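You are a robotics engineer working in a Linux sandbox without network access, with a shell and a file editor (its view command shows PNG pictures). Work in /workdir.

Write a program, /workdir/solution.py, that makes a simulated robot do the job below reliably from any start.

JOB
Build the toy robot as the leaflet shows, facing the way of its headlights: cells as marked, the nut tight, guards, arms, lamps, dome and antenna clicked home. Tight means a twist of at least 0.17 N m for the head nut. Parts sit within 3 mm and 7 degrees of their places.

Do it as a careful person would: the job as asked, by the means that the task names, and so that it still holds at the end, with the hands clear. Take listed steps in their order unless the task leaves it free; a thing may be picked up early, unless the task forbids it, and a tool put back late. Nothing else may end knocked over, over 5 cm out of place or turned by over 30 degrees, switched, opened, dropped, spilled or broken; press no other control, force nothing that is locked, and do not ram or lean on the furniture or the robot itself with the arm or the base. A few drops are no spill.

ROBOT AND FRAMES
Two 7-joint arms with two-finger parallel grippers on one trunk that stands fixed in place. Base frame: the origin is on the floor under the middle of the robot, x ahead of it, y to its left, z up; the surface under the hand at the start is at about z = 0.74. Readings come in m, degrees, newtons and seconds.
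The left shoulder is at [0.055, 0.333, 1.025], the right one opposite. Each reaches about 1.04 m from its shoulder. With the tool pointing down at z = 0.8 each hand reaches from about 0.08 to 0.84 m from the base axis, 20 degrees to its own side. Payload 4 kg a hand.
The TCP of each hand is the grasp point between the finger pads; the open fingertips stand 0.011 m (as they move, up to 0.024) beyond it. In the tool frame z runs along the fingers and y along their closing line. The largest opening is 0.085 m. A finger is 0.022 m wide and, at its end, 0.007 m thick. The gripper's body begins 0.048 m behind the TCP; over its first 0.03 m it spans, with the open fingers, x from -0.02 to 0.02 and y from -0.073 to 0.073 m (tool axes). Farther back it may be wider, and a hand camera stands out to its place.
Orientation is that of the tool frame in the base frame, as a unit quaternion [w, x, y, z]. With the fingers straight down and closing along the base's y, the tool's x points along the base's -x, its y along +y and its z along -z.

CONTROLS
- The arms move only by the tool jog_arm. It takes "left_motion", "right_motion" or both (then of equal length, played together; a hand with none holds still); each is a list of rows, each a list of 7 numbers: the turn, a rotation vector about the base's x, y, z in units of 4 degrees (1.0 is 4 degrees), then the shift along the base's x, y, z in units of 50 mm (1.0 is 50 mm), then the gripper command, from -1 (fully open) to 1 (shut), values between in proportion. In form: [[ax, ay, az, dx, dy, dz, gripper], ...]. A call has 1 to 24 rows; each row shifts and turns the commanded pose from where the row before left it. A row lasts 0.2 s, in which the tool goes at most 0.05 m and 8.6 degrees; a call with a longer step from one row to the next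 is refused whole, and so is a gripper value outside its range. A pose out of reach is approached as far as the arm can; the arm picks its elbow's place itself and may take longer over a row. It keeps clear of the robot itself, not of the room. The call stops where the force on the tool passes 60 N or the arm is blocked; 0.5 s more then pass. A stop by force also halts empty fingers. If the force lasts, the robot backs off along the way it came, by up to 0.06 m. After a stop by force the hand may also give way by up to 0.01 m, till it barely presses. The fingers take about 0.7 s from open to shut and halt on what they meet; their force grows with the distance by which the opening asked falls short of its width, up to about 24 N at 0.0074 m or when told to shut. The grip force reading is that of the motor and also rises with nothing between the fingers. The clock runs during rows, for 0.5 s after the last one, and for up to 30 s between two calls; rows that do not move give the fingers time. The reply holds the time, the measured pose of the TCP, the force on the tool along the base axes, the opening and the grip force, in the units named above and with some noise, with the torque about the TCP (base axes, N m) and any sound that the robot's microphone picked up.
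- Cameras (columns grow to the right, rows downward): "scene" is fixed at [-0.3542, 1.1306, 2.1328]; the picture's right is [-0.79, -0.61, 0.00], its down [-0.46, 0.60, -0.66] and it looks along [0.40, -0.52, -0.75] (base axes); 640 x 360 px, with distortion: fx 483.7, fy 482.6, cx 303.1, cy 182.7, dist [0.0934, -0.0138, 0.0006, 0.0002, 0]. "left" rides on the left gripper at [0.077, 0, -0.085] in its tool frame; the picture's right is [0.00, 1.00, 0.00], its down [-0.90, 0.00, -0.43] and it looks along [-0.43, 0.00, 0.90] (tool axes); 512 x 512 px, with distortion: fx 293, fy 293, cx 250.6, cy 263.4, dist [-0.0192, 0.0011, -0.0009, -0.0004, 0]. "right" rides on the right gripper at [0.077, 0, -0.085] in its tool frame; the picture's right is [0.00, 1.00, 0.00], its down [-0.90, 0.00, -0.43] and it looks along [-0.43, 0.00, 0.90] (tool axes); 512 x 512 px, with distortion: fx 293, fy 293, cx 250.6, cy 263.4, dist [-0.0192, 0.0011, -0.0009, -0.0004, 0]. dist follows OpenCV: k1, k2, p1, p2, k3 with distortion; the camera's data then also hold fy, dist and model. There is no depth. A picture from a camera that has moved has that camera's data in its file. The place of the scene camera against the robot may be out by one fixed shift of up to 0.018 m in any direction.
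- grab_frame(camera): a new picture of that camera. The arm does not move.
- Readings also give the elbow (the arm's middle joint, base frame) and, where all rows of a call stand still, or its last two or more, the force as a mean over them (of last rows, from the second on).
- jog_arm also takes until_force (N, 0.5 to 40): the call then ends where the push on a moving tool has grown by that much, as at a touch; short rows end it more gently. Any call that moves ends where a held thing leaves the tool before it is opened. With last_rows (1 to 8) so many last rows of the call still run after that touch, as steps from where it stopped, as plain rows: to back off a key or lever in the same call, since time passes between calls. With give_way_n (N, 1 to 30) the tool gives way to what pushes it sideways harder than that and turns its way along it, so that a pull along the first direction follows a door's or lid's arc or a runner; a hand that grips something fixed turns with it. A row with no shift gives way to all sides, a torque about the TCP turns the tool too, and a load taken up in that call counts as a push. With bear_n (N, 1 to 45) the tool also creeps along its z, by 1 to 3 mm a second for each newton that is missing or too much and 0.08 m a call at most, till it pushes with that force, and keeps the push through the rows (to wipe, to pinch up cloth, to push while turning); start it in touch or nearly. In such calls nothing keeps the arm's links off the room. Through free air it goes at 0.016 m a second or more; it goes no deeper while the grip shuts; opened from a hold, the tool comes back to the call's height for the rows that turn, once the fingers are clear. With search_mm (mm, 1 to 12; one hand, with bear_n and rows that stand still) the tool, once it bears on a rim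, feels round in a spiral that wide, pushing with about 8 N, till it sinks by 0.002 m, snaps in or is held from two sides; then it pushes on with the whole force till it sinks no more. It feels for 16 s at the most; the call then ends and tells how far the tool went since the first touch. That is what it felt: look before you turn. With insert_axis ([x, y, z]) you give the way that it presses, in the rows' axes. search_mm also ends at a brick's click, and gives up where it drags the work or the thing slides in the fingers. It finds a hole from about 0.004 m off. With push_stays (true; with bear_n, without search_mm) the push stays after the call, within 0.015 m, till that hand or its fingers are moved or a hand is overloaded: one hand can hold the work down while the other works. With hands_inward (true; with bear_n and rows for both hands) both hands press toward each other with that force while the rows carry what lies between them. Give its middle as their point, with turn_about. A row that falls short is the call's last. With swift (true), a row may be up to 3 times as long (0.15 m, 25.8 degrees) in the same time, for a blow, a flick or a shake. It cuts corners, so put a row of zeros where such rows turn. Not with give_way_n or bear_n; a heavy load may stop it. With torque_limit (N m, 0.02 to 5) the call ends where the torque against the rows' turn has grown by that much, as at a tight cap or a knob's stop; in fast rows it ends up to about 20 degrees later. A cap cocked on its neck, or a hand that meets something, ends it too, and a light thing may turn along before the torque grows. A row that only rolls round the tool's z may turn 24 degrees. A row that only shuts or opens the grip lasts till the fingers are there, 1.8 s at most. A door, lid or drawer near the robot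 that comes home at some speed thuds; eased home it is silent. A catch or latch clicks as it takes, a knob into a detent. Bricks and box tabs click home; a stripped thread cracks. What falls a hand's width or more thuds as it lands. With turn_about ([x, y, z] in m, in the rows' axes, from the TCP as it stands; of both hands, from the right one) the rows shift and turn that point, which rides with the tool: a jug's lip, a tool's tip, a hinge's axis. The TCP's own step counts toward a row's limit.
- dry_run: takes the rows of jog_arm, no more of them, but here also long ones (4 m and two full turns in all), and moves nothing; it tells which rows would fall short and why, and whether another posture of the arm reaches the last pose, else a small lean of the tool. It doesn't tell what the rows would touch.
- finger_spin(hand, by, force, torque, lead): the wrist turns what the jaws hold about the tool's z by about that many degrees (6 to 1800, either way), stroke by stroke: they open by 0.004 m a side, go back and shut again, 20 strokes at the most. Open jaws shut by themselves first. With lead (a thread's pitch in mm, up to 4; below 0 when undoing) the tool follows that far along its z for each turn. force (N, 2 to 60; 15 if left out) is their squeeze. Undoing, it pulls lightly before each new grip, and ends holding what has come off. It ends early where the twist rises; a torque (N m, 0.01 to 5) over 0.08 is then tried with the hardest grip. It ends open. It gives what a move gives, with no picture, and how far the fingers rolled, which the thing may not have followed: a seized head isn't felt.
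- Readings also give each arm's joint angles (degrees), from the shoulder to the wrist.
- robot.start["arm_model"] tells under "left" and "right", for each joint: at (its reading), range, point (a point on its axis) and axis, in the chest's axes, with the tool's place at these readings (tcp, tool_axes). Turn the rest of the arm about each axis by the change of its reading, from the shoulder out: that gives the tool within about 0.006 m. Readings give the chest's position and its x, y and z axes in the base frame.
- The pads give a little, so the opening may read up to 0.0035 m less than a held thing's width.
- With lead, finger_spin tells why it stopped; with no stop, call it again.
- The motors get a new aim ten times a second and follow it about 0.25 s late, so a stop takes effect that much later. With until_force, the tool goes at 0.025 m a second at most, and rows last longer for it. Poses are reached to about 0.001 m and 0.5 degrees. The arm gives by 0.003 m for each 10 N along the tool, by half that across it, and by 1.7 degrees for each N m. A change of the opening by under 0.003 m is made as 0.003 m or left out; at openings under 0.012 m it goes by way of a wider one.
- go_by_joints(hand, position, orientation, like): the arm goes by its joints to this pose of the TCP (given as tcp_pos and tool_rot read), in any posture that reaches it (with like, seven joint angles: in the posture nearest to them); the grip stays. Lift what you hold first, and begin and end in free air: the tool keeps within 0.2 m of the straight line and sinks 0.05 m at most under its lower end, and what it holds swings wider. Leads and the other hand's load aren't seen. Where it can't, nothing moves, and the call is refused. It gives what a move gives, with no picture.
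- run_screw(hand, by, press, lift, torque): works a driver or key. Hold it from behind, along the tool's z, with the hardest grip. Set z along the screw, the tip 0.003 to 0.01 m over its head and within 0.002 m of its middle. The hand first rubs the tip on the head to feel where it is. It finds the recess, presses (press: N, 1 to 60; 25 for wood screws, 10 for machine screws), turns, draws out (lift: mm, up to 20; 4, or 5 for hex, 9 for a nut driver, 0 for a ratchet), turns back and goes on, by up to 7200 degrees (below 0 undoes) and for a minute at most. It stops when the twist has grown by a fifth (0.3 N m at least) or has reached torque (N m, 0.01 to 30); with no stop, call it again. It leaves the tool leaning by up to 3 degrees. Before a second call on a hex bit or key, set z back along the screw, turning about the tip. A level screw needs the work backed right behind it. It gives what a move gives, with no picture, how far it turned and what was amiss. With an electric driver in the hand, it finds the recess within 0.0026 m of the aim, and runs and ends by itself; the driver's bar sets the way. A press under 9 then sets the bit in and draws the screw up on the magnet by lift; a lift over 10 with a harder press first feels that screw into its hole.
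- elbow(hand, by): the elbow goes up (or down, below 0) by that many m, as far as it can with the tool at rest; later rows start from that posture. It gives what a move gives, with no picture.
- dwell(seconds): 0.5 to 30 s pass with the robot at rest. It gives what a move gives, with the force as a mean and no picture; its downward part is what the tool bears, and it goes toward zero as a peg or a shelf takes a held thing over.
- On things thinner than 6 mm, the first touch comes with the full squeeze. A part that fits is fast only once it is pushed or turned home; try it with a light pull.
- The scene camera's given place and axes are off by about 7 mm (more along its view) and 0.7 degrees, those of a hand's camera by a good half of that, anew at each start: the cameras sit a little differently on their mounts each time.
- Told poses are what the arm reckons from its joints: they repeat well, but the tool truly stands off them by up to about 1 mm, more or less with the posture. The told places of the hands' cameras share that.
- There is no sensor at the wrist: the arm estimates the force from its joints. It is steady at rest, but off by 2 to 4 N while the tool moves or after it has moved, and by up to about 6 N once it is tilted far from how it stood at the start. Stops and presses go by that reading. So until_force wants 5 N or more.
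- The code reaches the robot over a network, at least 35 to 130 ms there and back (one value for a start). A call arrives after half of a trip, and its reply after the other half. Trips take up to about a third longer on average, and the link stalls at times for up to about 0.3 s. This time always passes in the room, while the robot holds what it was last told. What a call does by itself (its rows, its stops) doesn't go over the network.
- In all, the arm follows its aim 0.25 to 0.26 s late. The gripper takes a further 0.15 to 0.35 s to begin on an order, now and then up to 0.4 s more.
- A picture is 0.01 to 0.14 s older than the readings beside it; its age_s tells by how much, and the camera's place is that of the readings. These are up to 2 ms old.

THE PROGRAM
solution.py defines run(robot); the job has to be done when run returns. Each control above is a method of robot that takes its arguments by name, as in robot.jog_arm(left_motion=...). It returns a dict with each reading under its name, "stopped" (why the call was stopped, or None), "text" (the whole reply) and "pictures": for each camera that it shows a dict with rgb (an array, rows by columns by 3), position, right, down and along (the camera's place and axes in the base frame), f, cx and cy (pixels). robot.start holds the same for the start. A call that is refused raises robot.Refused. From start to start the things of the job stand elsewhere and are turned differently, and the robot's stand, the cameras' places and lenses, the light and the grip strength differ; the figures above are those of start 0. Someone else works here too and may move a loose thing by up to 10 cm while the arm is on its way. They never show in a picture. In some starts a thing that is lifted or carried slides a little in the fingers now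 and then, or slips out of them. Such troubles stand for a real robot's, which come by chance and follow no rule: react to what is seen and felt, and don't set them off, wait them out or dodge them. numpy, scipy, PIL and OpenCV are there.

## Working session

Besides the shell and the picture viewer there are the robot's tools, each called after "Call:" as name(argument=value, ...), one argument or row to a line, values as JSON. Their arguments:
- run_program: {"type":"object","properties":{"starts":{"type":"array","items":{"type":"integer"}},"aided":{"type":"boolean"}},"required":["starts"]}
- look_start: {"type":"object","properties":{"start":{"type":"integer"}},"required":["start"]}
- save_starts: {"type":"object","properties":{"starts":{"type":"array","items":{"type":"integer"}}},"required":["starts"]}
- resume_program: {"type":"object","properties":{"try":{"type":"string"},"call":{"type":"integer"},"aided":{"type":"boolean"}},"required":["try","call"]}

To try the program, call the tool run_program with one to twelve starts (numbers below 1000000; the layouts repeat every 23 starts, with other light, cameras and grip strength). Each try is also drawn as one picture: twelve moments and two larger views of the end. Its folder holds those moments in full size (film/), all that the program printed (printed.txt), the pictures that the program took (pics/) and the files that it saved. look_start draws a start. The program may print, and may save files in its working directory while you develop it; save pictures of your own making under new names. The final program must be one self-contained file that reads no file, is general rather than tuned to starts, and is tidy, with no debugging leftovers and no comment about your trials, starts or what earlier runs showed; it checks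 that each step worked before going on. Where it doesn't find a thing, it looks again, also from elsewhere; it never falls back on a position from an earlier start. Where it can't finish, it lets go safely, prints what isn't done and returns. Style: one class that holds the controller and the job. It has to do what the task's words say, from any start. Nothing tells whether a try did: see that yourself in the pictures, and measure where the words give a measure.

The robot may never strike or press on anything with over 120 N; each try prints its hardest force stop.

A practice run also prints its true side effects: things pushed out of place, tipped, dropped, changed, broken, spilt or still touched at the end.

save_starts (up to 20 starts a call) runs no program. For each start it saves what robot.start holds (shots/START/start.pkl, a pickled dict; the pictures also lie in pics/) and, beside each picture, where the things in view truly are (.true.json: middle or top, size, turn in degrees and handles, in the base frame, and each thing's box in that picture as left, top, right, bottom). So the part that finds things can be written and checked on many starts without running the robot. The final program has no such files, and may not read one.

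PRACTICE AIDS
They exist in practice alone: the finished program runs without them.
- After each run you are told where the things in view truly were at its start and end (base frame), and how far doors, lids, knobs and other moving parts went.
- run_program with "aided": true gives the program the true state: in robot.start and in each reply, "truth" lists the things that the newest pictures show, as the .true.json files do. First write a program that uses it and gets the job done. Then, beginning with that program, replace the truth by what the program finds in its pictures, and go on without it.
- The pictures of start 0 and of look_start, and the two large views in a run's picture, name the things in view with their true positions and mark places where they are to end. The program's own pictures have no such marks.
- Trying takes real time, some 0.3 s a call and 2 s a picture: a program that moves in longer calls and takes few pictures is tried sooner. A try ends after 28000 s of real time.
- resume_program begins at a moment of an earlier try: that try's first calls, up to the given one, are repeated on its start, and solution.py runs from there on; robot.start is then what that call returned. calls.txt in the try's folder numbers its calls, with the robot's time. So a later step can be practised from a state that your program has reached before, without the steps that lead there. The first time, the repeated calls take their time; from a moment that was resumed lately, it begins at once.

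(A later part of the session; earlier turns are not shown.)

```bash
cd /workdir; cat src/a_head.py src/b_kin.py src/i_room.py
```

```text
"""Builds the toy robot of the leaflet with two arms and their hand cameras."""
import functools
import itertools
from types import SimpleNamespace as Record

import cv2
import numpy as np
from scipy import linalg, ndimage
from scipy.spatial.transform import Rotation

MM = 0.001
UP = np.array([0.0, 0.0, 1.0])
HANDS = ("left", "right")
TABLE_TOP, MAT_TOP = 0.740, 0.748


# ---------------------------------------------------------------- rigid poses (4 x 4, metres)

def unit(v):
    v = np.asarray(v, float)
    return v / np.maximum(np.linalg.norm(v, axis=-1, keepdims=True), 1e-12)


def turn(axis, degrees):
    """Pose(s) turned about the coordinate axis 0, 1 or 2."""
    a = np.radians(degrees)
    T = np.tile(np.eye(4), np.shape(a) + (1, 1))
    i, j = (axis + 1) % 3, (axis + 2) % 3
    T[..., i, i] = T[..., j, j] = np.cos(a)
    T[..., j, i], T[..., i, j] = np.sin(a), -np.sin(a)
    return T


def shift(x, y=None, z=None):
    T = np.eye(4)
    T[:3, 3] = x if y is None else (x, y, z)
    return T


def pose(position, rotation):
    T = shift(position)
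    T[:3, :3] = rotation[:3, :3]
    return T


def inverse(T):
    return np.linalg.inv(T)


def moved(T, points):
    return np.asarray(points) @ np.swapaxes(T[..., :3, :3], -1, -2) + (T[:3, 3] if T.ndim == 2 else T[:, None, :3, 3])


def twist(step):
    """The pose of a shift and a rotation vector."""
    return pose(step[:3], Rotation.from_rotvec(step[3:]).as_matrix())


def nudged(T, step):
    """T shifted, and turned about its own origin, along the world's axes."""
    return pose(T[:3, 3] + step[:3], Rotation.from_rotvec(step[3:]).as_matrix() @ T[:3, :3])


def offset(A, B):
    """The step for which nudged(B, step) is A."""
    return np.r_[A[:3, 3] - B[:3, 3], Rotation.from_matrix(A[:3, :3] @ B[:3, :3].T).as_rotvec()]


def apart(A, B):
    """Distance and angle in degrees between two poses."""
    step = offset(A, B)
    return np.linalg.norm(step[:3]), np.degrees(np.linalg.norm(step[3:]))


def angle(a, b):
    return np.degrees(np.arccos(np.clip(np.sum(unit(a) * unit(b), axis=-1), -1, 1)))


def aligning(a, b):
    """The least turn that takes direction a to direction b."""
    return pose(np.zeros(3), Rotation.align_vectors([unit(b)], [unit(a)])[0].as_matrix())


def heading(T):
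    return np.degrees(np.arctan2(T[1, 0], T[0, 0]))


def downward(yaw, lean=0.0):
    """The tool pointing down with its camera looking towards yaw; it leans that way too."""
    return turn(2, yaw) @ turn(1, 180.0 - lean)


# ---------------------------------------------------------------- the arms' kinematics

SIDE = {"left": 1.0, "right": -1.0}
JOINT_LOW = np.array([-175.0, -126.0, -175.0, 2.0, -175.0, -117.0, -175.0])
JOINT_HIGH = np.array([175.0, 126.0, 175.0, 145.0, 175.0, 117.0, 175.0])
UPPER_ARM, FOREARM, WRIST_TO_TCP = 0.4208, 0.3143, 0.3095
MOUNT = pose([0.0769, 0, -0.0847], Rotation.from_euler("zy", [90, -25.5], degrees=True).as_matrix())
ELBOW_OUT = {"left": 0.62, "right": 0.41}


def shoulder(hand):
    return np.array([0.06, 0.33 * SIDE[hand], 1.025])


def joint_signs(hand):
    s = SIDE[hand]
    return np.array([-s, 1, s, 1, s, 1, s])


def forward(hand, joints):
    """Tool poses, elbows and wrists for rows of joint angles."""
    s = SIDE[hand]
    a = np.atleast_2d(joints) * joint_signs(hand)
    T = shift(shoulder(hand)) @ turn(2, a[:, 0]) @ turn(1, a[:, 1]) @ shift(0, 0.0117 * s, 0) @ turn(2, a[:, 2])
    T = T @ shift(0, 0, UPPER_ARM) @ turn(1, a[:, 3])
    elbow = T[:, :3, 3]
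    T = T @ shift(0, -0.0129 * s, FOREARM) @ turn(2, a[:, 4]) @ turn(1, a[:, 5])
    return T @ shift(0, 0, WRIST_TO_TCP) @ turn(2, a[:, 6] + 180), elbow, T[:, :3, 3]


def postures(hand, tools):
    """The joint angles that reach the poses with the elbow up; NaN where there are none."""
    tools = np.reshape(tools, (-1, 4, 4))
    wrist = tools[:, :3, 3] - WRIST_TO_TCP * tools[:, :3, 2]
    aim = wrist - shoulder(hand)
    for _ in range(3):
        reach = np.linalg.norm(aim, axis=1, keepdims=True)
        along = aim / reach
        cosine = (UPPER_ARM ** 2 + reach ** 2 - FOREARM ** 2) / (2 * UPPER_ARM * reach)
        near = np.clip(cosine, -0.9999, 0.9999)
        upper = near * along + np.sqrt(1 - near ** 2) * np.cross(along, unit(np.cross(UP, along)))
        a = np.zeros((len(tools), 7))
        a[:, 0] = np.degrees(np.arctan2(along[:, 1], along[:, 0]))
        a[:, 1] = np.degrees(np.arctan2(np.sum(upper[:, :2] * unit(along[:, :2]), axis=1), upper[:, 2]))
        a[:, 3] = angle(upper, aim - UPPER_ARM * upper)
        aim = aim + wrist - forward(hand, a * joint_signs(hand))[2]
    R = np.swapaxes(turn(2, a[:, 0]) @ turn(1, a[:, 1] + a[:, 3]), 1, 2) @ tools
    a[:, 4] = np.degrees(np.arctan2(R[:, 1, 2], R[:, 0, 2]))
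    a[:, 5] = np.degrees(np.arccos(np.clip(R[:, 2, 2], -1, 1)))
    a[:, 6] = np.degrees(np.arctan2(-R[:, 2, 1], R[:, 2, 0]))
    a[np.abs(cosine[:, 0]) > 0.9999] = np.nan
    return a * joint_signs(hand)


def strain(hand, joints):
    """How awkward postures are; infinite where the arm may not go."""
    joints = np.atleast_2d(joints)
    _, elbow, wrist = forward(hand, np.nan_to_num(joints))
    room = np.minimum(joints - JOINT_LOW, JOINT_HIGH - joints) - (0, 0, 0, 3, 0, 0, 0)
    allowed = (room.min(1) > 2) & (elbow[:, 1] * SIDE[hand] < ELBOW_OUT[hand]) & (elbow[:, 2] > 1.12) & (wrist[:, 0] > 0.17)
    cramped = np.sum(np.maximum(1 - room / (30, 30, 30, 20, 30, 18, 40), 0) ** 2, axis=1)
    return np.where(allowed, cramped + 3 * np.maximum(1 - np.abs(joints[:, 5]) / 30, 0) ** 2, np.inf)


def swivel(hand, joints):
    """How far the elbow has swung from its highest place, in degrees."""
    _, elbow, wrist = forward(hand, joints)
    along, upper = unit(wrist[0] - shoulder(hand)), elbow[0] - shoulder(hand)
    across = unit(np.cross(UP, along))
    return np.degrees(np.arctan2(upper @ across, upper @ np.cross(along, across)))


def reach_cost(hand, tools):
    """The strain of reaching each pose with the elbow up."""
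    return strain(hand, postures(hand, tools))


def follow(hand, joints, tools):
    """The postures of an arm that follows the poses with the least motion of its joints."""
    track, probe = [], np.r_[np.zeros((1, 7)), 0.01 * np.eye(7)]
    for goal in list(tools) + [tools[-1]]:
        T = forward(hand, joints + probe)[0]
        spin = T[1:, :3, :3] @ T[0, :3, :3].T
        slopes = np.c_[T[1:, :3, 3] - T[0, :3, 3], spin[:, 2, 1], spin[:, 0, 2], spin[:, 1, 0]].T / 0.01
        joints = joints + slopes.T @ np.linalg.solve(slopes @ slopes.T + 1e-9 * np.eye(6), offset(goal, T[0]))
        track.append(joints)
    track = np.array(track[:-2] + track[-1:])
    track[np.linalg.norm(forward(hand, track)[0][:, :3, 3] - np.array(tools)[:, :3, 3], axis=1) > 0.02] = np.nan
    return track


def between(A, B, stride, rounds=0):
    """Poses from A to B, at most a row apart and eased at the ends; the tool rolls the given whole turns more."""
    tip = Rotation.from_matrix(aligning(A[:3, 2], B[:3, 2])[:3, :3]).as_rotvec()
    roll = heading(inverse(A) @ twist(np.r_[0, 0, 0, -tip]) @ B) + 360 * rounds
    way = B[:3, 3] - A[:3, 3]
    count = int(np.ceil(max(np.linalg.norm(way) / stride, np.hypot(roll, np.degrees(np.linalg.norm(tip))) / 8, 1e-6)))
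    marks = np.arange(1, count + 1) if count < 2 else np.r_[0.35, 1:count, count - 0.35, count]
    return [nudged(A @ turn(2, roll * s), np.r_[way, tip] * s) for s in marks / count]


# ---------------------------------------------------------------- room for the hand

RELIEF_STEP, RELIEF_LOW, RELIEF_SIZE = 1.5 * MM, np.array([-0.05, -0.8]), (760, 1150)
MARGINS = ((1.5, 1.2), (4.5, 1.8), (9.0, 2.5), (18.0, 6.0))
FINGER_FINES, BODY_FINES = (np.inf, 0.7, 0.2, 0.0), (np.inf, np.inf, 0.8, 0.3)


def relief_cells(points):
    cells = ((points[..., :2] - RELIEF_LOW.astype(np.float32)) / RELIEF_STEP + 0.5).astype(np.int32)
    return np.ravel_multi_index((cells[..., 0], cells[..., 1]), RELIEF_SIZE, mode="clip")


def relief(mat, bodies):
    """The height of all that stands about, once for each margin (sideways, upwards)."""
    heights = np.full(RELIEF_SIZE, TABLE_TOP, np.float32)
    pixel = lambda points: np.round((np.asarray(points)[..., :2] - RELIEF_LOW) / RELIEF_STEP).astype(np.int32)[..., ::-1].copy()
    wall = oblong(1500, 500) - (0, 500 - BENCH[0, 1] / MM)
    for corners, height in ((oblong(*MAT_HALF), MAT_TOP), (wall, 2.0)):
        cv2.fillConvexPoly(heights, pixel(moved(mat, np.c_[corners * MM, np.zeros(4)])), height)
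    points = np.concatenate([moved(T, shape.cloud) for shape, T in bodies])
    np.maximum.at(heights.reshape(-1), relief_cells(points), points[:, 2].astype(np.float32))
    disc = lambda radius: cv2.getStructuringElement(cv2.MORPH_ELLIPSE, (2 * round(radius * MM / RELIEF_STEP) + 1,) * 2)
    return [cv2.dilate(heights, disc(sideways)) + upwards * MM for sideways, upwards in MARGINS]


def hand_boxes(narrow, wide):
    """Boxes (x, y, z ranges in mm, the side of +y) that hold the fingers, and the rest, between two openings."""
    near, far, tip = narrow / MM / 2, wide / MM / 2, finger_tip(narrow) / MM
    fingers = [((-11, 11), (near, far + 6.7), (tip - 37.5, tip)), ((-9, 9), (far + 6, far + 13), (tip - 38, tip - 6))]
    body = [((-19, 19), (near, far + 18), (tip - 60, tip - 38)), ((-14, 14), (far + 18, far + 31), (-60, tip - 44)),
            ((-20, 20), (0, 40), (-98, -48)), ((-14, 14), (40, max(62, far + 31)), (-95, -57)),
            ((-37, 37), (0, 30), (-180, -95)), ((-55, -37), (0, 15), (-120, -79)), ((37, 97), (0, 15), (-115, -80)),
            ((0, 80), (0, 47), (-158, -135)), ((-44, 44), (0, 44), (-350, -180))]
    return np.array(fingers), np.array(body)


def box_points(boxes, spacings):
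    """Points all over the boxes and their mirror images."""
    points = []
    for box, spacing in zip(boxes, spacings):
        grid = np.stack(np.meshgrid(*[np.linspace(*ends, int(np.ptp(ends) / spacing) + 2) for ends in box]), -1).reshape(-1, 3)
        points.append(grid[np.any((grid[..., None] == box) & (box != 0), axis=(1, 2))])
    points = np.concatenate(points)
    return np.float32(np.r_[points, points * (1, -1, 1)] * MM)


@functools.cache
def hand_probes(narrow, wide):
    """Point sets of the hand with their fines; the first sets are few, to refuse most poses quickly."""
    fingers, body = hand_boxes(narrow, wide)
    fingers, body = box_points(fingers, (6, 8)), box_points(body, (13, 14, 14, 14, 16, 14, 14, 18, 32))
    return [(fingers[::7], FINGER_FINES[:1]), (body[::11], BODY_FINES[:2]), (fingers, FINGER_FINES), (body, BODY_FINES)]


def crowding(maps, probes, tools):
    """The fines for tool poses that come near to something; infinite where they touch it."""
    cost = np.zeros(len(tools))
    for points, fines in probes:
        alive = np.flatnonzero(np.isfinite(cost))
        for chunk in np.array_split(alive, 1 + len(alive) * len(points) // 200000):
            world = moved(np.float32(tools[chunk]), points)
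            cells = relief_cells(world)
            for heights, fine in zip(maps, fines):
                cost[chunk] += np.where(np.any(world[..., 2] < heights.take(cells), axis=1), fine, 0)
    return cost


# ---------------------------------------------------------------- ways to hold a part

def pinch(axis, width, spans, cost=0.0):
    """Pads that close along an axis on a patch, given by its ranges (mm) along the two other axes."""
    ranges = [*spans[:axis], (0, 0), *spans[axis:]]
    patch = np.stack(np.meshgrid(*[np.linspace(*ends, int(np.ptp(ends) / 2) + 1) for ends in ranges]), -1).reshape(-1, 3)
    frame = shift(patch.mean(0) * MM) @ (turn(2, 90), np.eye(4), turn(0, 90))[axis]
    return Record(frame=frame, width=width * MM, patch=moved(inverse(frame), patch * MM), cost=cost)


def rolled(grip, degrees, cost):
    """The same pinch from another side of something that is round about its x axis."""
    return Record(frame=grip.frame @ turn(0, degrees), width=grip.width, patch=grip.patch, cost=cost)


BELLOWS = pinch(1, 16.8, ((13, 52), (10.4, 10.4)))
PINCHES = {
    "guard": [pinch(1, 23, ((-26, 26), (0, 13)))],
    "cell": [pinch(2, 49.5, ((-9, 9), (-9, 9)))],
    "cover": [pinch(0, 66, ((-38, 38), (0, 21)))],
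    "waist ring": [pinch(1, 45.5, ((0, 0), (0, 18)))],
    "torso": [pinch(0, 46, ((-34, 34), (51, 68)))],
    "backpack": [pinch(1, 36, ((-6, 6), (0, 50))), pinch(0, 29, ((-14, 14), (0, 50)), 1.0)],
    "panel": [pinch(0, 4, ((-26, 26), (30, 54)))],
    "neck ring": [pinch(1, 33.4, ((0, 0), (0, 12)))],
    "head": [pinch(0, 46, ((-22, 22), (0, 38)))],
    "nut": [pinch(1, 24.3, ((0, 0), (4, 18)))],
    "arm": [BELLOWS] + [rolled(BELLOWS, a, 0.8) for a in (-90, -68, -45, -22, 22, 45, 68)],
    "claw": [pinch(1, 18, ((-9, 6), (0, 12))), pinch(1, 32, ((22, 22), (0, 12)), 1.0)],
    "antenna": [pinch(1, 13.5, ((0, 0), (12, 28)))],
    "dome": [pinch(1, 41.6, ((0, 0), (0, 21)))],
    "green lamp": [pinch(1, 14.7, ((0, 0), (0, 12)))], "red lamp": [pinch(1, 14.7, ((0, 0), (0, 12)))]}
PINCHES["backpack"][1].frame[0, 3] = 4.5 * MM


def openings(width):
    """A roomy and a tight opening of the fingers round a part."""
    return min(width + 11 * MM, 0.085), max(width + 5.5 * MM, 13 * MM)


@functools.cache
def holds(name, index):
    """Tool poses in a part's frame for one of its pinches, and their costs."""
    grip, shape = PINCHES[name][index], SHAPES[name]
    tip = finger_tip(grip.width)
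    fingers, body = hand_boxes(grip.width + 2 * MM, grip.width + 2 * MM)
    boxes = np.r_[fingers + [(-1.5, 1.5), (0, 0), (0, 1.5)], body[:7] + (-4, 4)] * MM
    cloud = shape.cloud[::1 + len(shape.cloud) // 1200]
    tools, costs = [], []
    pitches, flips = range(0, 360, 9), (0, 180)
    if KINDS[name].spins == ROUND:
        pitches, flips = ((0, 7.5), flips) if abs(grip.frame[2, 1]) > 0.5 else (pitches, (0,))
    for pitch, flip in itertools.product(pitches, flips):
        spun = turn(1, pitch) @ turn(2, flip)
        patch = moved(spun.T, grip.patch)[:, ::2]
        step = max(2 * MM, np.ptp(patch[:, 0]) / 12)
        across = step * np.arange(np.ceil((patch[:, 0].min() - 6 * MM) / step), (patch[:, 0].max() + 6 * MM) / step)
        deep = np.arange(patch[:, 1].min() + 3 * MM, min(patch[:, 1].max() + 5 * MM, patch[:, 1].min() + 45 * MM), 1.5 * MM)
        tips = np.stack(np.meshgrid(across, deep), -1).reshape(-1, 2)
        inside = np.abs(patch - tips[:, None] + (0, 18.75 * MM))
        cover = np.clip(np.min((11 * MM, 18.75 * MM) - inside, axis=2) / (3.5 * MM), 0, 1)
        size = cover.sum(1) * (2 if np.ptp(grip.patch, axis=0)[::2].min() == 0 else 0.3)
        tips, cover, size = tips[size > 3], cover[size > 3], size[size > 3]
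        centre = cover @ patch / cover.sum(1, keepdims=True)
        lever = np.linalg.norm(centre - moved(inverse(grip.frame @ spun), shape.middle)[::2], axis=1)
        cost = grip.cost + 8 / size + lever / (40 * MM) + (np.abs(centre[:, 0] - tips[:, 0]) / (9 * MM)) ** 2
        local = moved(inverse(grip.frame @ spun), cloud)
        places = np.c_[tips[:, 0], np.zeros(len(tips)), tips[:, 1] - tip]
        for box in boxes:
            points = local[(np.abs(local[:, 1]) > box[1, 0]) & (np.abs(local[:, 1]) < box[1, 1])]
            x, z = (points[:, k] - places[:, k:k + 1] for k in (0, 2))
            cost[np.any((x > box[0, 0]) & (x < box[0, 1]) & (z > box[2, 0]) & (z < box[2, 1]), axis=1)] = np.inf
        tools += [grip.frame @ spun @ shift(place) for place in places[cost < 4]]
        costs += list(cost[cost < 4])
    return np.array(tools), np.array(costs)


def alike(kind, T):
    """The poses in which a part looks as it does at T; a round one has one with a level y axis."""
    spins = kind.spins
    start = np.degrees(np.arctan2(T[2, 1], T[2, 0])) if spins == ROUND and abs(T[2, 2]) < 0.998 else 0
    return T @ turn(2, start + np.arange(spins) * 360 / spins)


def way_out(tool):
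    """The direction nearest to up in which open fingers slide off what they held."""
    along = UP - 0.15 * tool[..., :3, 2] * (np.abs(tool[..., 2:3, 1]) > 0.7)
    return unit(along - tool[..., :3, 1] * np.sum(along * tool[..., :3, 1], axis=-1, keepdims=True))


def nearest_alike(kind, T, reference):
    """Of the poses in which a part looks as it does at T, the one nearest to a reference."""
    roll, pitch = heading(inverse(T) @ reference), 360 / kind.spins
    return T @ turn(2, roll if kind.spins == ROUND else pitch * round(roll / pitch))


PARKS = {"left": pose((0.28, 0.52, 1.08), downward(150)), "right": pose((0.28, -0.34, 1.08), downward(-150))}
OTHER = {"left": "right", "right": "left"}


def clear_of(other, tools):
    """Whether the hand and its wrist keep away from the other hand."""
    points = moved(tools, [(0, 0, 0), (0.08, 0, -0.1), (0, 0, -WRIST_TO_TCP)])[..., None, :2]
    return np.linalg.norm(points - moved(other, [(0, 0, 0), (0.05, 0, 0)])[:, :2], axis=-1).min((1, 2)) > 0.15


def lean_cost(up_in_tool):
    lean = np.degrees(np.arccos(np.clip(-up_in_tool, -1, 1)))
    return np.where(lean < 93, 0.35 * np.minimum(lean / 30, (lean / 30) ** 2), np.inf)


def station_costs(maps, tools, width, opening, rise):
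    """For each hand, the cost of standing at each tool pose and of coming down to it from a height."""
    flat = tools.reshape(-1, 4, 4)
    cost = lean_cost(flat[:, 2, 2])
    alive = np.flatnonzero(np.isfinite(cost))
    cost[alive] += crowding(maps, hand_probes(width, opening), flat[alive])
    alive = np.flatnonzero(np.isfinite(cost))
    costs = np.full((len(HANDS), len(flat)), np.inf)
    for k, hand in enumerate(HANDS):
        free = alive[clear_of(PARKS[OTHER[hand]], flat[alive])]
        if len(free):
            costs[k, free] = cost[free] + reach_cost(hand, flat[free]) + reach_cost(hand, shift(rise * UP) @ flat[free])
    return costs.reshape((len(HANDS),) + tools.shape[:-2])


def best_move(kind, maps, T, goals, fines, rise, coaxial=False):
    """The cheapest way to take a part at T and leave it at one of the goals, which have fines."""
    best, starts = Record(cost=np.inf), alike(kind, T)
    for index, grip in enumerate(PINCHES[kind.name]):
        tools, costs = holds(kind.name, index)
        bound = costs + sum(lean_cost((tools[:, :3, 2] @ places[:, 2, :3].T).min(1)) for places in (starts, goals))
        if coaxial:
            bound[(tools[:, 2, 2] > -0.999) | (np.abs(tools[:, 0, 3]) > 0.1 * MM)] = np.inf
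        roomy, tight = openings(grip.width)
        for batch in np.array_split(np.argsort(bound), 1 + len(bound) * len(goals) // 1500):
            batch = batch[bound[batch] < min(best.cost - 0.25, 99)]
            put = station_costs(maps, goals @ tools[batch, None], grip.width, tight, rise) + fines - fines.min()
            batch, put = batch[np.isfinite(put).any((0, 2))], put[:, np.isfinite(put).any((0, 2))]
            get = station_costs(maps, starts @ tools[batch, None], grip.width, tight, 0.06)
            total = costs[batch] + get.min(2) + put.min(2)
            if total.min(initial=np.inf) < best.cost:
                k, g = np.unravel_index(np.argmin(total), total.shape)
                best = Record(cost=total[k, g], hand=HANDS[k], width=grip.width, hold=tools[batch[g]],
                              start=starts[np.argmin(get[k, g])], goal=np.argmin(put[k, g]))
    best.cost += fines.min()
    if np.isfinite(best.cost):
        best.goal, (roomy, tight) = goals[best.goal], openings(best.width)
        crowds = [crowding(maps, hand_probes(best.width, w), (best.start @ best.hold)[None])[0] for w in (roomy, tight)]
        best.opening = roomy if crowds[0] <= crowds[1] + 0.3 else tight
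    return best


def free_spot(maps, near):
    """A roomy place on the mat, not far from a point."""
    room = cv2.distanceTransform(np.uint8(np.abs(maps[0] - MAT_TOP) < 3 * MM), cv2.DIST_L2, 3) * RELIEF_STEP
    space = cv2.distanceTransform(np.uint8(maps[0] < MAT_TOP + 3 * MM), cv2.DIST_L2, 3) * RELIEF_STEP
    xy = RELIEF_LOW + RELIEF_STEP * np.moveaxis(np.indices(RELIEF_SIZE)[:, ::4, ::4], 0, -1)
    merit = 3 * np.minimum(room, 0.05)[::4, ::4] + np.minimum(space, 0.11)[::4, ::4] - 0.15 * np.linalg.norm(xy - near[:2], axis=-1)
    return np.r_[xy[np.unravel_index(np.argmax(merit), merit.shape)], MAT_TOP]


def standing(shape, orientation, spot):
    """A shape in the given orientation with its middle over a spot and its lowest point on it."""
    R = orientation[:3, :3]
    return pose(spot - np.r_[(R @ shape.middle)[:2], np.min(shape.corners @ R[2])], R)


def best_stopover(kind, maps, T, spot, onward):
    """The cheapest way to set a part down at a spot, upright if possible; onward prices what follows from a pose."""
    for side in SIDES[:2 if kind.spins == ROUND else 5]:
        if side is not SIDES[0] and angle(T[2, :3], side[2, :3]) < 45:
            continue
        count = 1 if kind.spins == ROUND and side is SIDES[0] else 6
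        rests = [standing(kind.shape, turn(2, yaw) @ side, spot) for yaw in np.arange(count) * 360 / count]
        prices = [onward(rest) if side is SIDES[0] else 0.0 for rest in rests]
        for tips in ([np.eye(4)], [turn(axis, a) for axis in (0, 1) for a in (-18, 18)]):
            options = [(shift(drop * UP) @ standing(kind.shape, variant @ tip, spot), price + drop / (6 * MM), rest)
                       for rest, price in zip(rests, prices) if np.isfinite(price)
                       for variant in (alike(kind, rest)[::2] if kind.spins == ROUND else [rest])
                       for tip in tips for drop in (0, 3 * MM, 7 * MM)]
            if options:
                move = best_move(kind, maps, T, *(np.array([o[k] for o in options]) for k in (0, 1)), 0.06)
                if np.isfinite(move.cost):
                    return move
    return Record(cost=np.inf)


def unobstructed(maps, points, tools):
    """Whether points that ride with the tool keep a wide margin at each of its poses."""
    world = moved(np.asarray(tools), points)
    return np.all(world[..., 2] > maps[-1].take(relief_cells(world)) + 6 * MM, axis=1)


def route(maps, hand, joints, start, goal, points, other):
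    """Poses from start to goal: up, across at a safe height, and down; None if the arm can't follow any."""
    lifts = np.array([0, 20, 40, 70, 100, 140, 190, 250, 320]) * MM
    ups, downs = ([T for T in (shift(lift * UP) @ end for lift in lifts)
                   if T[2, 3] < 1.17 and unobstructed(maps, points, [T])[0]] for end in (start, goal))
    pairs = sorted(itertools.product(ups, downs), key=lambda pair: pair[0][2, 3] + pair[1][2, 3])
    best, least, tried = None, np.inf, 0
    for detour, (up, down), rounds in itertools.product((None, 0.5, 0.8), pairs, (0, 1, -1)):
        across = between(up, down, 0.036, rounds)
        if detour:
            home = np.r_[0.36, 0.22 * SIDE[hand], 1.08] - (up[:3, 3] + down[:3, 3]) / 2
            across = between(up, down, 0.018, rounds)
            across = [shift(detour * home * np.sin(np.pi * (k + 1) / len(across))) @ T for k, T in enumerate(across)]
        if unobstructed(maps, points, across).all() and clear_of(other, np.array(across)).all():
            path = between(start, up, 0.03) + across + between(down, goal, 0.025)
            track = follow(hand, joints, path)
            pace = np.abs(np.diff(track, axis=0)).max(initial=0)
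            cost = strain(hand, track[min(3, len(track) - 1):]).max() + len(path) / 60 + max(pace / 12 - 1, 0)
            if cost < least and np.all(np.abs(track[-1] - postures(hand, goal)[0]) < 100):
                best, least = path, cost
            tried += 1
            if least < 1.2 + 0.2 * tried:
                break
    return best


def viewpoints(maps, hand, point, distance, directions):
    """Tool poses that show a point from a distance, and what they cost; best when seen along one of the directions."""
    yaws, leans = np.reshape(np.meshgrid(np.arange(0, 360, 15), (0, 12, 24, 36)), (2, -1))
    tools = turn(2, yaws) @ turn(1, 180.0 - leans)
    sights = (tools @ turn(1, 8) @ MOUNT)[:, :3, 2]
    tools[:, :3, 3] = point - distance * sights - tools[:, :3, :3] @ MOUNT[:3, 3]
    free = unobstructed(maps, hand_probes(0.085, 0.085)[-1][0], tools) & clear_of(PARKS[OTHER[hand]], tools)
    free &= unobstructed(maps, hand_probes(0.085, 0.085)[-2][0], tools)
    astray = angle(sights[:, None], np.reshape(directions, (-1, 3))).min(1)
    return tools, np.where(free, reach_cost(hand, tools) + (astray / 20) ** 2, np.inf)


# ---------------------------------------------------------------- the leaflet's steps

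def step(label, name, parent, place, depth, click=None, drop=0, gate=0, tip=0):
    """A part's seat on its parent and how deep it goes in (mm); where to press for its click; how far it may
    fall into the seat; from how far aside it must come."""
    return Record(label=label, kind=KINDS[name], parent=parent, seat=shift(np.multiply(place, MM)) @ turn(1, tip),
                  depth=depth * MM, click=click and np.multiply(click, MM), gate=gate * MM,
                  drops=np.unique(np.linspace(0, drop, 4)) * MM)


STEPS = [
    step("left guard", "guard", "base", (0, 57, 40), 8, click=(0, 0, 13)),
    step("right guard", "guard", "base", (0, -57, 40), 8, click=(0, 0, 13)),
    step("right cell", "cell", "base", (0, -23, 41), 12, drop=6, tip=90),
    step("left cell", "cell", "base", (0, 23, 41), 12, drop=6, tip=-90),
    step("cover", "cover", "base", (0, 0, 40), 178),
    step("waist ring", "waist ring", "base", (0, 0, 74), 144),
    step("torso", "torso", "base", (0, 0, 92), 126, drop=9),
    step("backpack", "backpack", "torso", (-42.5, 0, 11), 39),
    step("panel", "panel", "torso", (25.5, 0, 11), 39, drop=21),
    step("neck ring", "neck ring", "base", (0, 0, 160), 58),
    step("head", "head", "base", (0, 0, 172), 46),
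    step("nut", "nut", "head", (0, 0, 38), 8),
    step("left arm", "arm", "torso", (0, 52, 44), 14, click=(0, 2, 21), gate=10),
    step("right arm", "arm", "torso", (0, -52, 44), 14, click=(0, -2, 21), gate=-10),
    step("left claw", "claw", "left arm", (65, 0, 10), 13),
    step("right claw", "claw", "right arm", (65, 0, 10), 13),
    step("green lamp", "green lamp", "head", (0, 37, 23.5), 8.5, click=(0, 0, 19)),
    step("red lamp", "red lamp", "head", (0, -37, 23.5), 8.5, click=(0, 0, 19)),
    step("dome", "dome", "head", (0, 0, 38), 18, click=(0, 0, 34)),
    step("antenna", "antenna", "backpack", (0, 0, 38), 11, click=(0, 0, 92))]


def seats(step, parent):
    """The poses in which a part may be let go at its step, and their fines."""
    return (np.concatenate([shift(drop * UP) @ alike(step.kind, parent @ step.seat) for drop in step.drops]),
            np.repeat(step.drops, step.kind.spins) / (12 * MM))
```

```bash
cd /workdir; cat src/c_mesh.py src/d_shapes.py; cat dev/dbg.py
```

```text
# ---------------------------------------------------------------- shapes (drawn in mm)

MATERIALS = ("other", "mat", "wood", "blue", "navy", "red", "green", "orange", "gold", "grey",
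             "black", "cream", "steel", "brass", "glass", "hand")
MATERIAL = {name: i for i, name in enumerate(MATERIALS)}


def circle(radius, count=24):
    a = np.linspace(0, 2 * np.pi, count, endpoint=False)
    return radius * (1 + 3.3 / count ** 2) * np.c_[np.cos(a), np.sin(a)]


def oblong(half_x, half_y, radius=0.0, count=5):
    """A rectangle, with rounded corners if a radius is given."""
    points = []
    for k, (sx, sy) in enumerate(((1, 1), (-1, 1), (-1, -1), (1, -1))):
        for a in np.radians(90 * k + np.linspace(0, 90, count if radius else 1)):
            points.append((sx * (half_x - radius) + radius * np.cos(a), sy * (half_y - radius) + radius * np.sin(a)))
    return np.array(points)


def resampled(outline, angles):
    """Where rays from the origin cross a convex outline."""
    side = np.roll(outline, -1, axis=0) - outline
    normal = np.c_[side[:, 1], -side[:, 0]]
    rays = np.c_[np.cos(angles), np.sin(angles)]
    return rays / np.max(rays @ (normal / np.sum(normal * outline, axis=1, keepdims=True)).T, axis=1, keepdims=True)


def skin(loops, material, capped=True):
    """A surface over a sequence of loops with equally many points."""
    rows, count = len(loops), len(loops[0])
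    points = np.concatenate(loops)
    a = np.arange((rows - 1) * count)
    b = a - a % count + (a + 1) % count
    faces = [np.c_[a, b, b + count], np.c_[a, b + count, a + count]]
    if capped:
        fan = np.arange(1, count - 1)
        faces += [np.c_[0 * fan, fan + 1, fan], np.c_[0 * fan, fan, fan + 1] + (rows - 1) * count]
    else:
        faces = [f % ((rows - 1) * count) for f in faces]
    return [(points, np.concatenate(faces), MATERIAL[material])]


def stack(material, *levels, hollow=False):
    """A solid through (outline, height) levels; a hollow one closes on its first level."""
    outlines = [o for o, _ in levels]
    if len({len(o) for o in outlines}) > 1:
        angles = np.concatenate([np.arctan2(o[:, 1], o[:, 0]) for o in outlines])
        angles = np.unique(np.round(angles % (2 * np.pi), 6))
        outlines = [resampled(o, angles) for o in outlines]
    loops = [np.c_[o, np.full(len(o), z)] for o, (_, z) in zip(outlines, levels)]
    return skin(loops + loops[:hollow], material, capped=not hollow)


def prism(material, outline, bottom, top):
    return stack(material, (outline, bottom), (outline, top))


def block(material, xs, ys, zs):
    return prism(material, oblong(np.ptp(xs) / 2, np.ptp(ys) / 2) + (np.mean(xs), np.mean(ys)), *zs)


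def turned(material, *profile, hollow=False, count=24):
    """A solid of revolution through (radius, height) points."""
    return stack(material, *[(circle(r, count), z) for r, z in profile], hollow=hollow)


def cap(radius, bottom, height, steps=5):
    """The profile of half an ellipsoid."""
    return [(radius * np.cos(a), bottom + height * np.sin(a)) for a in np.linspace(0, 1.5, steps + 1)]


def placed(T, pieces):
    return [(moved(T, points), faces, material) for points, faces, material in pieces]


def mirrored(pieces):
    """The pieces and their mirror images across the x-z plane."""
    return pieces + [(points * (1, -1, 1), faces[:, ::-1], material) for points, faces, material in pieces]


def mesh(pieces, spacing=2.5):
    """Triangles, edges and surface points of the pieces, in metres."""
    starts = np.cumsum([0] + [len(p[0]) for p in pieces])
    points = np.concatenate([p[0] for p in pieces]) * MM
    faces = np.concatenate([p[1] + s for p, s in zip(pieces, starts)])
    materials = np.concatenate([np.full(len(p[1]), p[2]) for p in pieces])
    a, b, c = points[faces].transpose(1, 0, 2)
    normals = unit(np.cross(b - a, c - a) / MM ** 2)
    ends = np.sort(np.stack([faces, np.roll(faces, -1, axis=1)], axis=2).reshape(-1, 2), axis=1)
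    order = np.lexsort(ends.T)
    edges, beside = ends[order[::2]], (order // 3).reshape(-1, 2)
    bend = angle(normals[beside[:, 0]], normals[beside[:, 1]])
    rng = np.random.default_rng(0)
    area = np.linalg.norm(np.cross(b - a, c - a), axis=1) / 2
    which = rng.choice(len(faces), int(6 * area.sum() / (spacing * MM) ** 2), p=area / area.sum())
    inner = np.einsum("nk,nkj->nj", rng.dirichlet((1, 1, 1), len(which)), points[faces[which]])
    rims = points[edges[bend > 40]]
    rims = (rims[:, :1] + np.linspace(0, 1, 24)[:, None] * (rims[:, 1:] - rims[:, :1])).reshape(-1, 3)
    cloud = np.concatenate([rims, inner])
    cloud = cloud[np.unique(np.round(cloud / (spacing * MM)), axis=0, return_index=True)[1]]
    corners = points[np.unique(faces)]
    centre = (corners.min(0) + corners.max(0)) / 2
    return Record(points=points, faces=faces, materials=materials, normals=normals, cloud=cloud,
                  edges=edges[bend > 1], beside=beside[bend > 1], sharp=bend[bend > 1] > 33,
                  corners=corners, middle=inner.mean(0), centre=centre, radius=np.linalg.norm(corners - centre, axis=1).max())



def joined(bodies):
    """One shape made of several, each at its pose."""
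    gather = lambda piece: np.concatenate([piece(k, shape, T) for k, (shape, T) in enumerate(bodies)])
    first_point, first_face = (np.cumsum([0] + [len(getattr(s, name)) for s, _ in bodies]) for name in ("points", "faces"))
    corners = gather(lambda k, s, T: moved(T, s.corners))
    centre = (corners.min(0) + corners.max(0)) / 2
    return Record(points=gather(lambda k, s, T: moved(T, s.points)), faces=gather(lambda k, s, T: s.faces + first_point[k]),
                  materials=gather(lambda k, s, T: s.materials), normals=gather(lambda k, s, T: s.normals @ T[:3, :3].T),
                  cloud=gather(lambda k, s, T: moved(T, s.cloud)), edges=gather(lambda k, s, T: s.edges + first_point[k]),
                  beside=gather(lambda k, s, T: s.beside + first_face[k]), sharp=gather(lambda k, s, T: s.sharp),
                  corners=corners, middle=moved(bodies[0][1], bodies[0][0].middle), centre=centre,
                  radius=np.linalg.norm(corners - centre, axis=1).max())

PANEL_SLOT, ANTENNA_BLOCK, MAT_HALF = (-105, 160), (-70, -385), (140, 430)


# Each part is drawn as it sits on the finished robot: x to the front, z up, its foot at z = 0.

def base_pieces():
    deck, bay_y = 40, 23
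    bay = oblong(25.75, 13.4)
    hull = oblong(55, 45, 6)
    half = np.concatenate([hull[:10], [(-55, 0), (55, 0)]]) - (0, bay_y)
    side = placed(shift(0, bay_y, 0), stack("grey", (half, 8), (half, deck), (bay, deck), (bay, 28)))
    side += block("grey", (-30, 30), (45, 68), (36, deck))
    rib = (15, 3.9)
    side += placed(shift(0, 57, 0), stack("grey", (oblong(*rib), deck), (oblong(*rib), 46.4),
                                             (oblong(rib[0] - 1, rib[1] - 1), 46.4 + 1.5)))
    track = oblong(64, 18, 17.99, 7) + (0, 18)
    side += placed(turn(0, 90), prism("black", track, -67.8, -46.4))
    for x in (-45, -15, 15, 45):
        side += placed(shift(x, 67.8, 18) @ turn(0, -90), turned("gold", (13, 0), (13, 0.4), count=16))
    side += placed(shift(55, 26, 25) @ turn(1, 90), turned("glass", *cap(8, 0, 5.3, 3), count=16))
    marks = []
    for s in (1, -1):
        bar = prism("black", oblong(1.95, 8), deck, deck + 0.1)
        cross = prism("red", oblong(1.95, 8), deck, deck + 0.1) + prism("red", oblong(8, 1.95), deck, deck + 0.1)
        marks += placed(shift(41 * s, bay_y * s, 0), bar) + placed(shift(41 * s, -bay_y * s, 0), cross)
    square = oblong(5, 5)
    mast = stack("steel", (square, deck), (square, 206.5), (0.75 * square, 208))
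    return mirrored(side) + marks + mast + turned("steel", (3, 208), (3, 218), count=12)


def guard_pieces():
    outline = np.array([(-60, 0), (60, 0), (60, 2.8), (25, 13), (-25, 13), (-60, 2.8)])
    return placed(turn(0, 90), prism("red", outline, -11.5, 11.5))


def cell_pieces():
    """The cell stands about its middle, its plus end up."""
    r = 12.8
    pieces = turned("navy", (r, -25), (r, 9.7)) + turned("cream", (r, 9.7), (r, 23.2))
    return pieces + turned("steel", (3.3, 23.2), (3.3, 25), count=12)


def cover_pieces():
    hole, wall, inside = oblong(5.4, 5.4), oblong(33, 43, 5), oblong(31, 41, 3)
    boss = circle(19.8)
    return stack("blue", (hole, 19), (inside, 19), (inside, 0), (wall, 0), (wall, 21), (boss, 21),
                 (boss, 34), (hole, 34), hollow=True)


def waist_pieces():
    r, hole = 22.75, 7.5
    return turned("black", (hole, 0), (r, 0), (r, 18), (hole, 18), hollow=True, count=32)


def torso_pieces():
    hole, wall = oblong(5.4, 5.4), oblong(23, 39, 5)
    top, shelf = 68, 44
    side = block("blue", (-11.8, 11.8), (39, 63), (36, shelf))
    peg = oblong(4.5, 4.5)
    side += placed(shift(0, 52, 0), stack("grey", (peg, shelf), (peg, 56.2), (0.75 * peg, 56.2 + 2)))
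    side += prism("gold", np.array([(17.8, 28), (-4.8, 28 + 7), (-4.8, 28 - 7)]), top, top + 0.1)
    front = [(26.7, 30), 23.2, (8, 50)]
    back = [(18.7, 22), 15, (8, 50)]
    for s, (wall_y, lip_y, zs) in ((1, front), (-1, back)):
        side += block("blue", (s * 23, s * 30.8), wall_y, zs)
        side += block("blue", (s * 28, s * 30.8), (lip_y, wall_y[0]), zs)
        side += block("blue", (s * 23, s * 30.8), (0, wall_y[0]), (zs[0], zs[0] + 3))
    return stack("blue", (hole, 0), (wall, 0), (wall, top), (hole, top), hollow=True) + mirrored(side)


def panel_pieces():
    face = placed(shift(2, 0, 0), block("black", (0, 0.1), (-18.5, 18.5), (32.5, 46)))
    for y, material in ((-12.8, "red"), (0, "gold"), (12.8, "green")):
        face += placed(shift(2, y, 23.6) @ turn(1, 90), turned(material, (4.8, 0), (4.8, 0.1), count=14))
    return block("cream", (-2, 2), (-26, 26), (0, 54)) + face


def backpack_pieces():
    """The origin is under the antenna's socket; the flange is ahead."""
    top, hole = 50, circle(3.2, 12)
    wall = oblong(10, 18, 4) + (0, 0)
    pieces = stack("gold", (wall, 0), (wall, top), (hole, top), (hole, 38))
    pieces += block("gold", (0 + 10, 15), (-13.5, 13.5), (0, top))
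    return pieces + block("gold", (15, 19), (-18, 18), (0, top))


def neck_pieces():
    r, hole = 16.7, 7.5
    return turned("brass", (hole, 0), (r, 0), (r, 12), (hole, 12), hollow=True, count=32)


def head_pieces():
    hole, wall = oblong(5.4, 5.4), oblong(23, 27, 5)
    top, rim, ear = 38, 44, 23.5
    pieces = stack("grey", (hole, 0), (wall, 0), (wall, top), (hole, top), hollow=True)
    pieces += turned("grey", (14.5, top), (17.1, top), (17.1, rim), (14.5, rim), hollow=True)
    side = block("grey", (-8.8, 8.8), (27, 45), (14, ear))
    side += placed(shift(0, 37, 0), turned("steel", (2.3, ear), (2.3, 32), count=12))
    side += block("gold", (23, 23 + 0.2), (4, 18), (20, 30))
    return pieces + mirrored(side) + block("black", (23, 23 + 0.1), (-22, 22), (5, 34))


def nut_pieces():
    r, hole, step = 12.15, 3.2, 4
    return turned("brass", (hole, 0), (8.7, 0), (8.7, step), (r, step), (r, 18), (hole, 18), hollow=True)


def arm_pieces():
    """The origin is under the shoulder's socket."""
    hole, cube, peg = oblong(4.3, 4.3), oblong(11, 11, 2), oblong(3.5, 3.5)
    pieces = stack("grey", (hole, 14), (hole, 0), (cube, 0), (cube, 21.2))
    pieces += placed(shift(0, 0, 10.4) @ turn(1, 90), turned("black", (8.4, 11), (8.4, 54), count=16))
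    pieces += block("grey", (54, 74), (-8.8, 8.8), (0, 10))
    return pieces + placed(shift(65, 0, 0), stack("grey", (peg, 10), (peg, 21.2), (0.7 * peg, 21.2 + 2)))


def claw_pieces():
    """The origin is under its square hole."""
    hole, wall, top = oblong(3.8, 3.8), oblong(9, 9) + (0, 0), 12
    section = np.array([(8.9, 0, 0), (8.9, 0, top), (16, 0, top), (16, 0, 0)])
    ring = skin([moved(shift(22, 0, 0) @ turn(2, a), section) for a in np.linspace(29, 360 - 29, 21)], "red")
    return stack("red", (hole, 0), (wall, 0), (wall, top), (hole, top), hollow=True) + ring


def antenna_pieces():
    pieces = turned("steel", (2.8, 1), (2.8, 12), count=12)
    pieces += turned("black", (6.75, 12), (6.75, 28.3), (2.3, 32.2), count=16)
    ball = [(5 * np.sin(a), 87.5 - 5 * np.cos(a)) for a in np.linspace(0.3, 3.0, 7)]
    return pieces + turned("steel", (2, 32.2), (2, 87.5 - 4), count=12) + turned("red", *ball, count=12)


def dome_pieces():
    return turned("orange", (18.5, 22), (18.5, 0), (20.8, 0), *cap(20.8, 21, 13), count=32)


def lamp_pieces(colour):
    return turned(colour, (3, 9), (3, 0), (7.35, 0), *cap(7.35, 12, 7.3, 4), count=16)


def leaflet_pieces():
    """The card leans back from its foot, which runs along y."""
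    return placed(turn(1, 25), block("cream", (0, 2), (-220, 220), (0, 300)))


def stand_pieces():
    """What is fixed on the mat: the panel's slot, the antenna's block and the cells' cradles."""
    slot = stack("wood", *[(o + PANEL_SLOT, z) for o, z in ((oblong(7.5, 32), 0), (oblong(7.5, 32), 14),
                                                             (oblong(2.7, 27), 14), (oblong(2.7, 27), 0.1))])
    cradles = [block("wood", (x - 1.5, x + 1.5), (y - 10, y + 10), (0, 4))[0] for x in (-113, -88) for y in (273, 368)]
    return slot + cradles + prism("wood", oblong(9, 9) + ANTENNA_BLOCK, 0, 11)


def finger_pieces(opening):
    """The hand in its tool frame; only the faces of the pads are drawn exactly."""
    gap, tip = opening / MM / 2 - 0.3, finger_tip(opening) / MM
    face = oblong(11, 18.75, 2.5, 3) + (0, tip - 18.75)
    pad = placed(turn(0, 90), prism("black", face, -gap - 0.2, -gap) + prism("hand", face, -gap - 6.9, -gap - 0.2))
    back = block("hand", (-9, 9), (gap + 5, gap + 14), (tip - 40, tip - 5))
    links = skin([np.c_[oblong(21, w) + (0, y), np.full(4, z)] for w, y, z in
                  ((30, 46, -90), (18, gap + 17, tip - 48), (11, gap + 9, tip - 37))], "hand")
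    return mirrored(pad + back + links) + block("hand", (-20, 20), (-40, 40), (-90, -46))


def finger_tip(opening):
    """How far the finger tips stand beyond the TCP."""
    return -0.0329 + np.sqrt(0.05715 ** 2 - (opening / 2 - 0.005) ** 2)


SHAPES = {name: mesh(pieces) for name, pieces in {
    "base": base_pieces(), "guard": guard_pieces(), "cell": cell_pieces(), "cover": cover_pieces(),
    "waist ring": waist_pieces(), "torso": torso_pieces(), "panel": panel_pieces(),
    "backpack": backpack_pieces(), "neck ring": neck_pieces(), "head": head_pieces(), "nut": nut_pieces(),
    "arm": arm_pieces(), "claw": claw_pieces(), "antenna": antenna_pieces(), "dome": dome_pieces(),
    "red lamp": lamp_pieces("red"), "green lamp": lamp_pieces("green")}.items()}
MAT = mesh(block("mat", (-140, 140), (-430, 430), (-8, 0)), 40)
LEAFLET, STANDS = mesh(leaflet_pieces(), 12), mesh(stand_pieces())

import pickle, time, sys, traceback, os
np.set_printoptions(precision=2, suppress=True, linewidth=200)
cv2.setNumThreads(1)
LOG = open('log.txt', 'w', buffering=1)
def say(*a): print(*a, file=LOG)
B = None
NV = [0]
def _wrap_fit():
    global fit
    plain = fit
    def logged(shape, guess, prior, views, bodies, *a, **k):
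        f = plain(shape, guess, prior, views, bodies, *a, **k)
        B.lastfits.append(f); del B.lastfits[:-12]
        return f
    fit = logged
def d6(A, Bb, frame=None):
    d = offset(A, Bb); R = np.eye(3) if frame is None else frame[:3, :3]
    return '[%.1f %.1f %.1f | %.1f %.1f %.1f]' % (*(d[:3] @ R * 1000), *np.degrees(d[3:] @ R))
class Dbg(ToyBuilder):
    ncalls = 0; lastfits = []; cur = ''
    def call(self, control, **a):
        r = super().call(control, **a); self.ncalls += 1
        t = self.state['text']
        extra = [l for l in t.split('\n') if not any(l.startswith(k) for k in ('time', 'left_', 'right_', 'chest', 'truth'))]
        h = a.get('hand') or ('left' if 'left_motion' in a else 'right')
        if self.state['stopped'] or control not in ('jog_arm', 'dwell', 'elbow') or 'bear_n' in a or any(w in t.lower() for w in ('click', 'thud', 'crack', 'sound')):
            say('      #%d t=%.0f %s %s stop=%s F=%s w=%.1f | %s' % (self.ncalls, self.state['time'], control, {k: v for k, v in a.items() if 'motion' not in k}, self.state['stopped'], np.array(self.state[h + '_contact_force']), self.width(h) * 1000, ' '.join(extra)[:400]))
        return r
    def look(self, hand):
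        v = super().look(hand); self.ncalls += 1; NV[0] += 1; v.n = NV[0]
        self.lastview = v
        return v
    def keep(self, v, tag, focus):
        if not hasattr(v, 'n'): return
        parts = [(p.kind.name, p.T, p is focus) for p in [*self.toy.values(), *self.loose] if p.T is not None]
        cv2.imwrite('v%03d.png' % v.n, v.image[:, :, ::-1])
        pickle.dump(dict(tag=self.cur + ' ' + tag, camera=v.camera, tool=v.tool, focal=v.focal, centre=v.centre, white=v.white, hand=v.hand, width=self.width(v.hand), parts=parts, fixtures=[T for _, T in self.fixtures], truth=self.state.get('truth')), open('v%03d_%s.pkl' % (v.n, tag), 'wb'))
    def travel(self, hand, goal, opening=None):
        r = super().travel(hand, goal, opening)
        if not r: say('    TRAVEL FAILED', hand, goal[:3, 3], d6(goal, self.tool(hand)), self.state[hand + '_joint angles'], postures(hand, goal))
        return r
    def survey(self):
        super().survey(); say('survey t=%.0f cpu=%.0f' % (self.state['time'], time.process_time()), 'base', self.toy['base'].T[:2, 3], round(heading(self.toy['base'].T)), 'missing', [p.kind.name for p in self.loose if p.T is None])
    def mount(self, step):
        self.cur = step.label; say('== %s  #%d t=%.0f cpu=%.0f' % (step.label, self.ncalls, self.state['time'], time.process_time()))
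        return super().mount(step)
    def take(self, part, move):
        a, b = move.start @ move.hold, move.goal @ move.hold
        say('  take %s %s cost %.1f lean %.0f/%.0f open %.0f at %s' % (part.kind.name, move.hand, move.cost, angle(a[:3, 2], -UP), angle(b[:3, 2], -UP), move.opening * 1000, part.T[:3, 3]))
        r = super().take(part, move); say('  taken', r, 'w=%.1f/%.1f' % (self.width(move.hand) * 1000, move.width * 1000)); return r
    def inspect(self, part, view):
        T = part.T; r = super().inspect(part, view); say('    v%d inspect' % view.n, r, d6(part.T, T), 'm=%.2f' % self.lastfits[-1].match); self.keep(view, 'inspect', part); return r
    def regard_held(self, view):
        h = self.held.hold; r = super().regard_held(view)
        say('    v%d held %s m=%.2f n=%d' % (view.n, d6(inverse(self.held.hold), inverse(h)), self.lastfits[-1].match, self.lastfits[-1].seen)); self.keep(view, 'held', self.held); return r
    def track(self, view, parent=None):
        T = self.toy['base'].T; P = parent and inverse(T) @ parent.T; self.lastfits.clear(); r = super().track(view, parent); T2 = self.toy['base'].T
        say('    v%d toy %s m=%.2f' % (view.n, d6(T2, T, T), self.lastfits[0].match), ('parent %s m=%.2f' % (d6(inverse(T2) @ parent.T, P), self.lastfits[-1].match)) if len(self.lastfits) > 1 else '')
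        if self.held: self.keep(view, 'held', self.held)
        return r
    def insert(self, step, move):
        r = super().insert(step, move); say('  inserted', r, 'height %.1f' % (getattr(self, 'height', 0) * 1000), 'F', np.array(self.state[move.hand + '_contact_force'])); return r
    def check(self, step, part, view):
        r = super().check(step, part, view); seat = nearest_alike(part.kind, self.toy[step.parent].T @ step.seat, part.T)
        say('  v%d CHECK %s %s %s m=%.2f' % (view.n, step.label, r, d6(part.T, seat, self.toy['base'].T), max(f.match for f in self.lastfits[1:]))); self.keep(view, 'check', part); return r

def run(robot):
    global B
    _wrap_fit(); B = Dbg(robot)
    try: B.build(); print('built')
    except Exception as e: say(traceback.format_exc()); print('EXC', B.cur, repr(e))
    print('t=%.0f cpu=%.0f' % (B.state['time'], time.process_time()))
```

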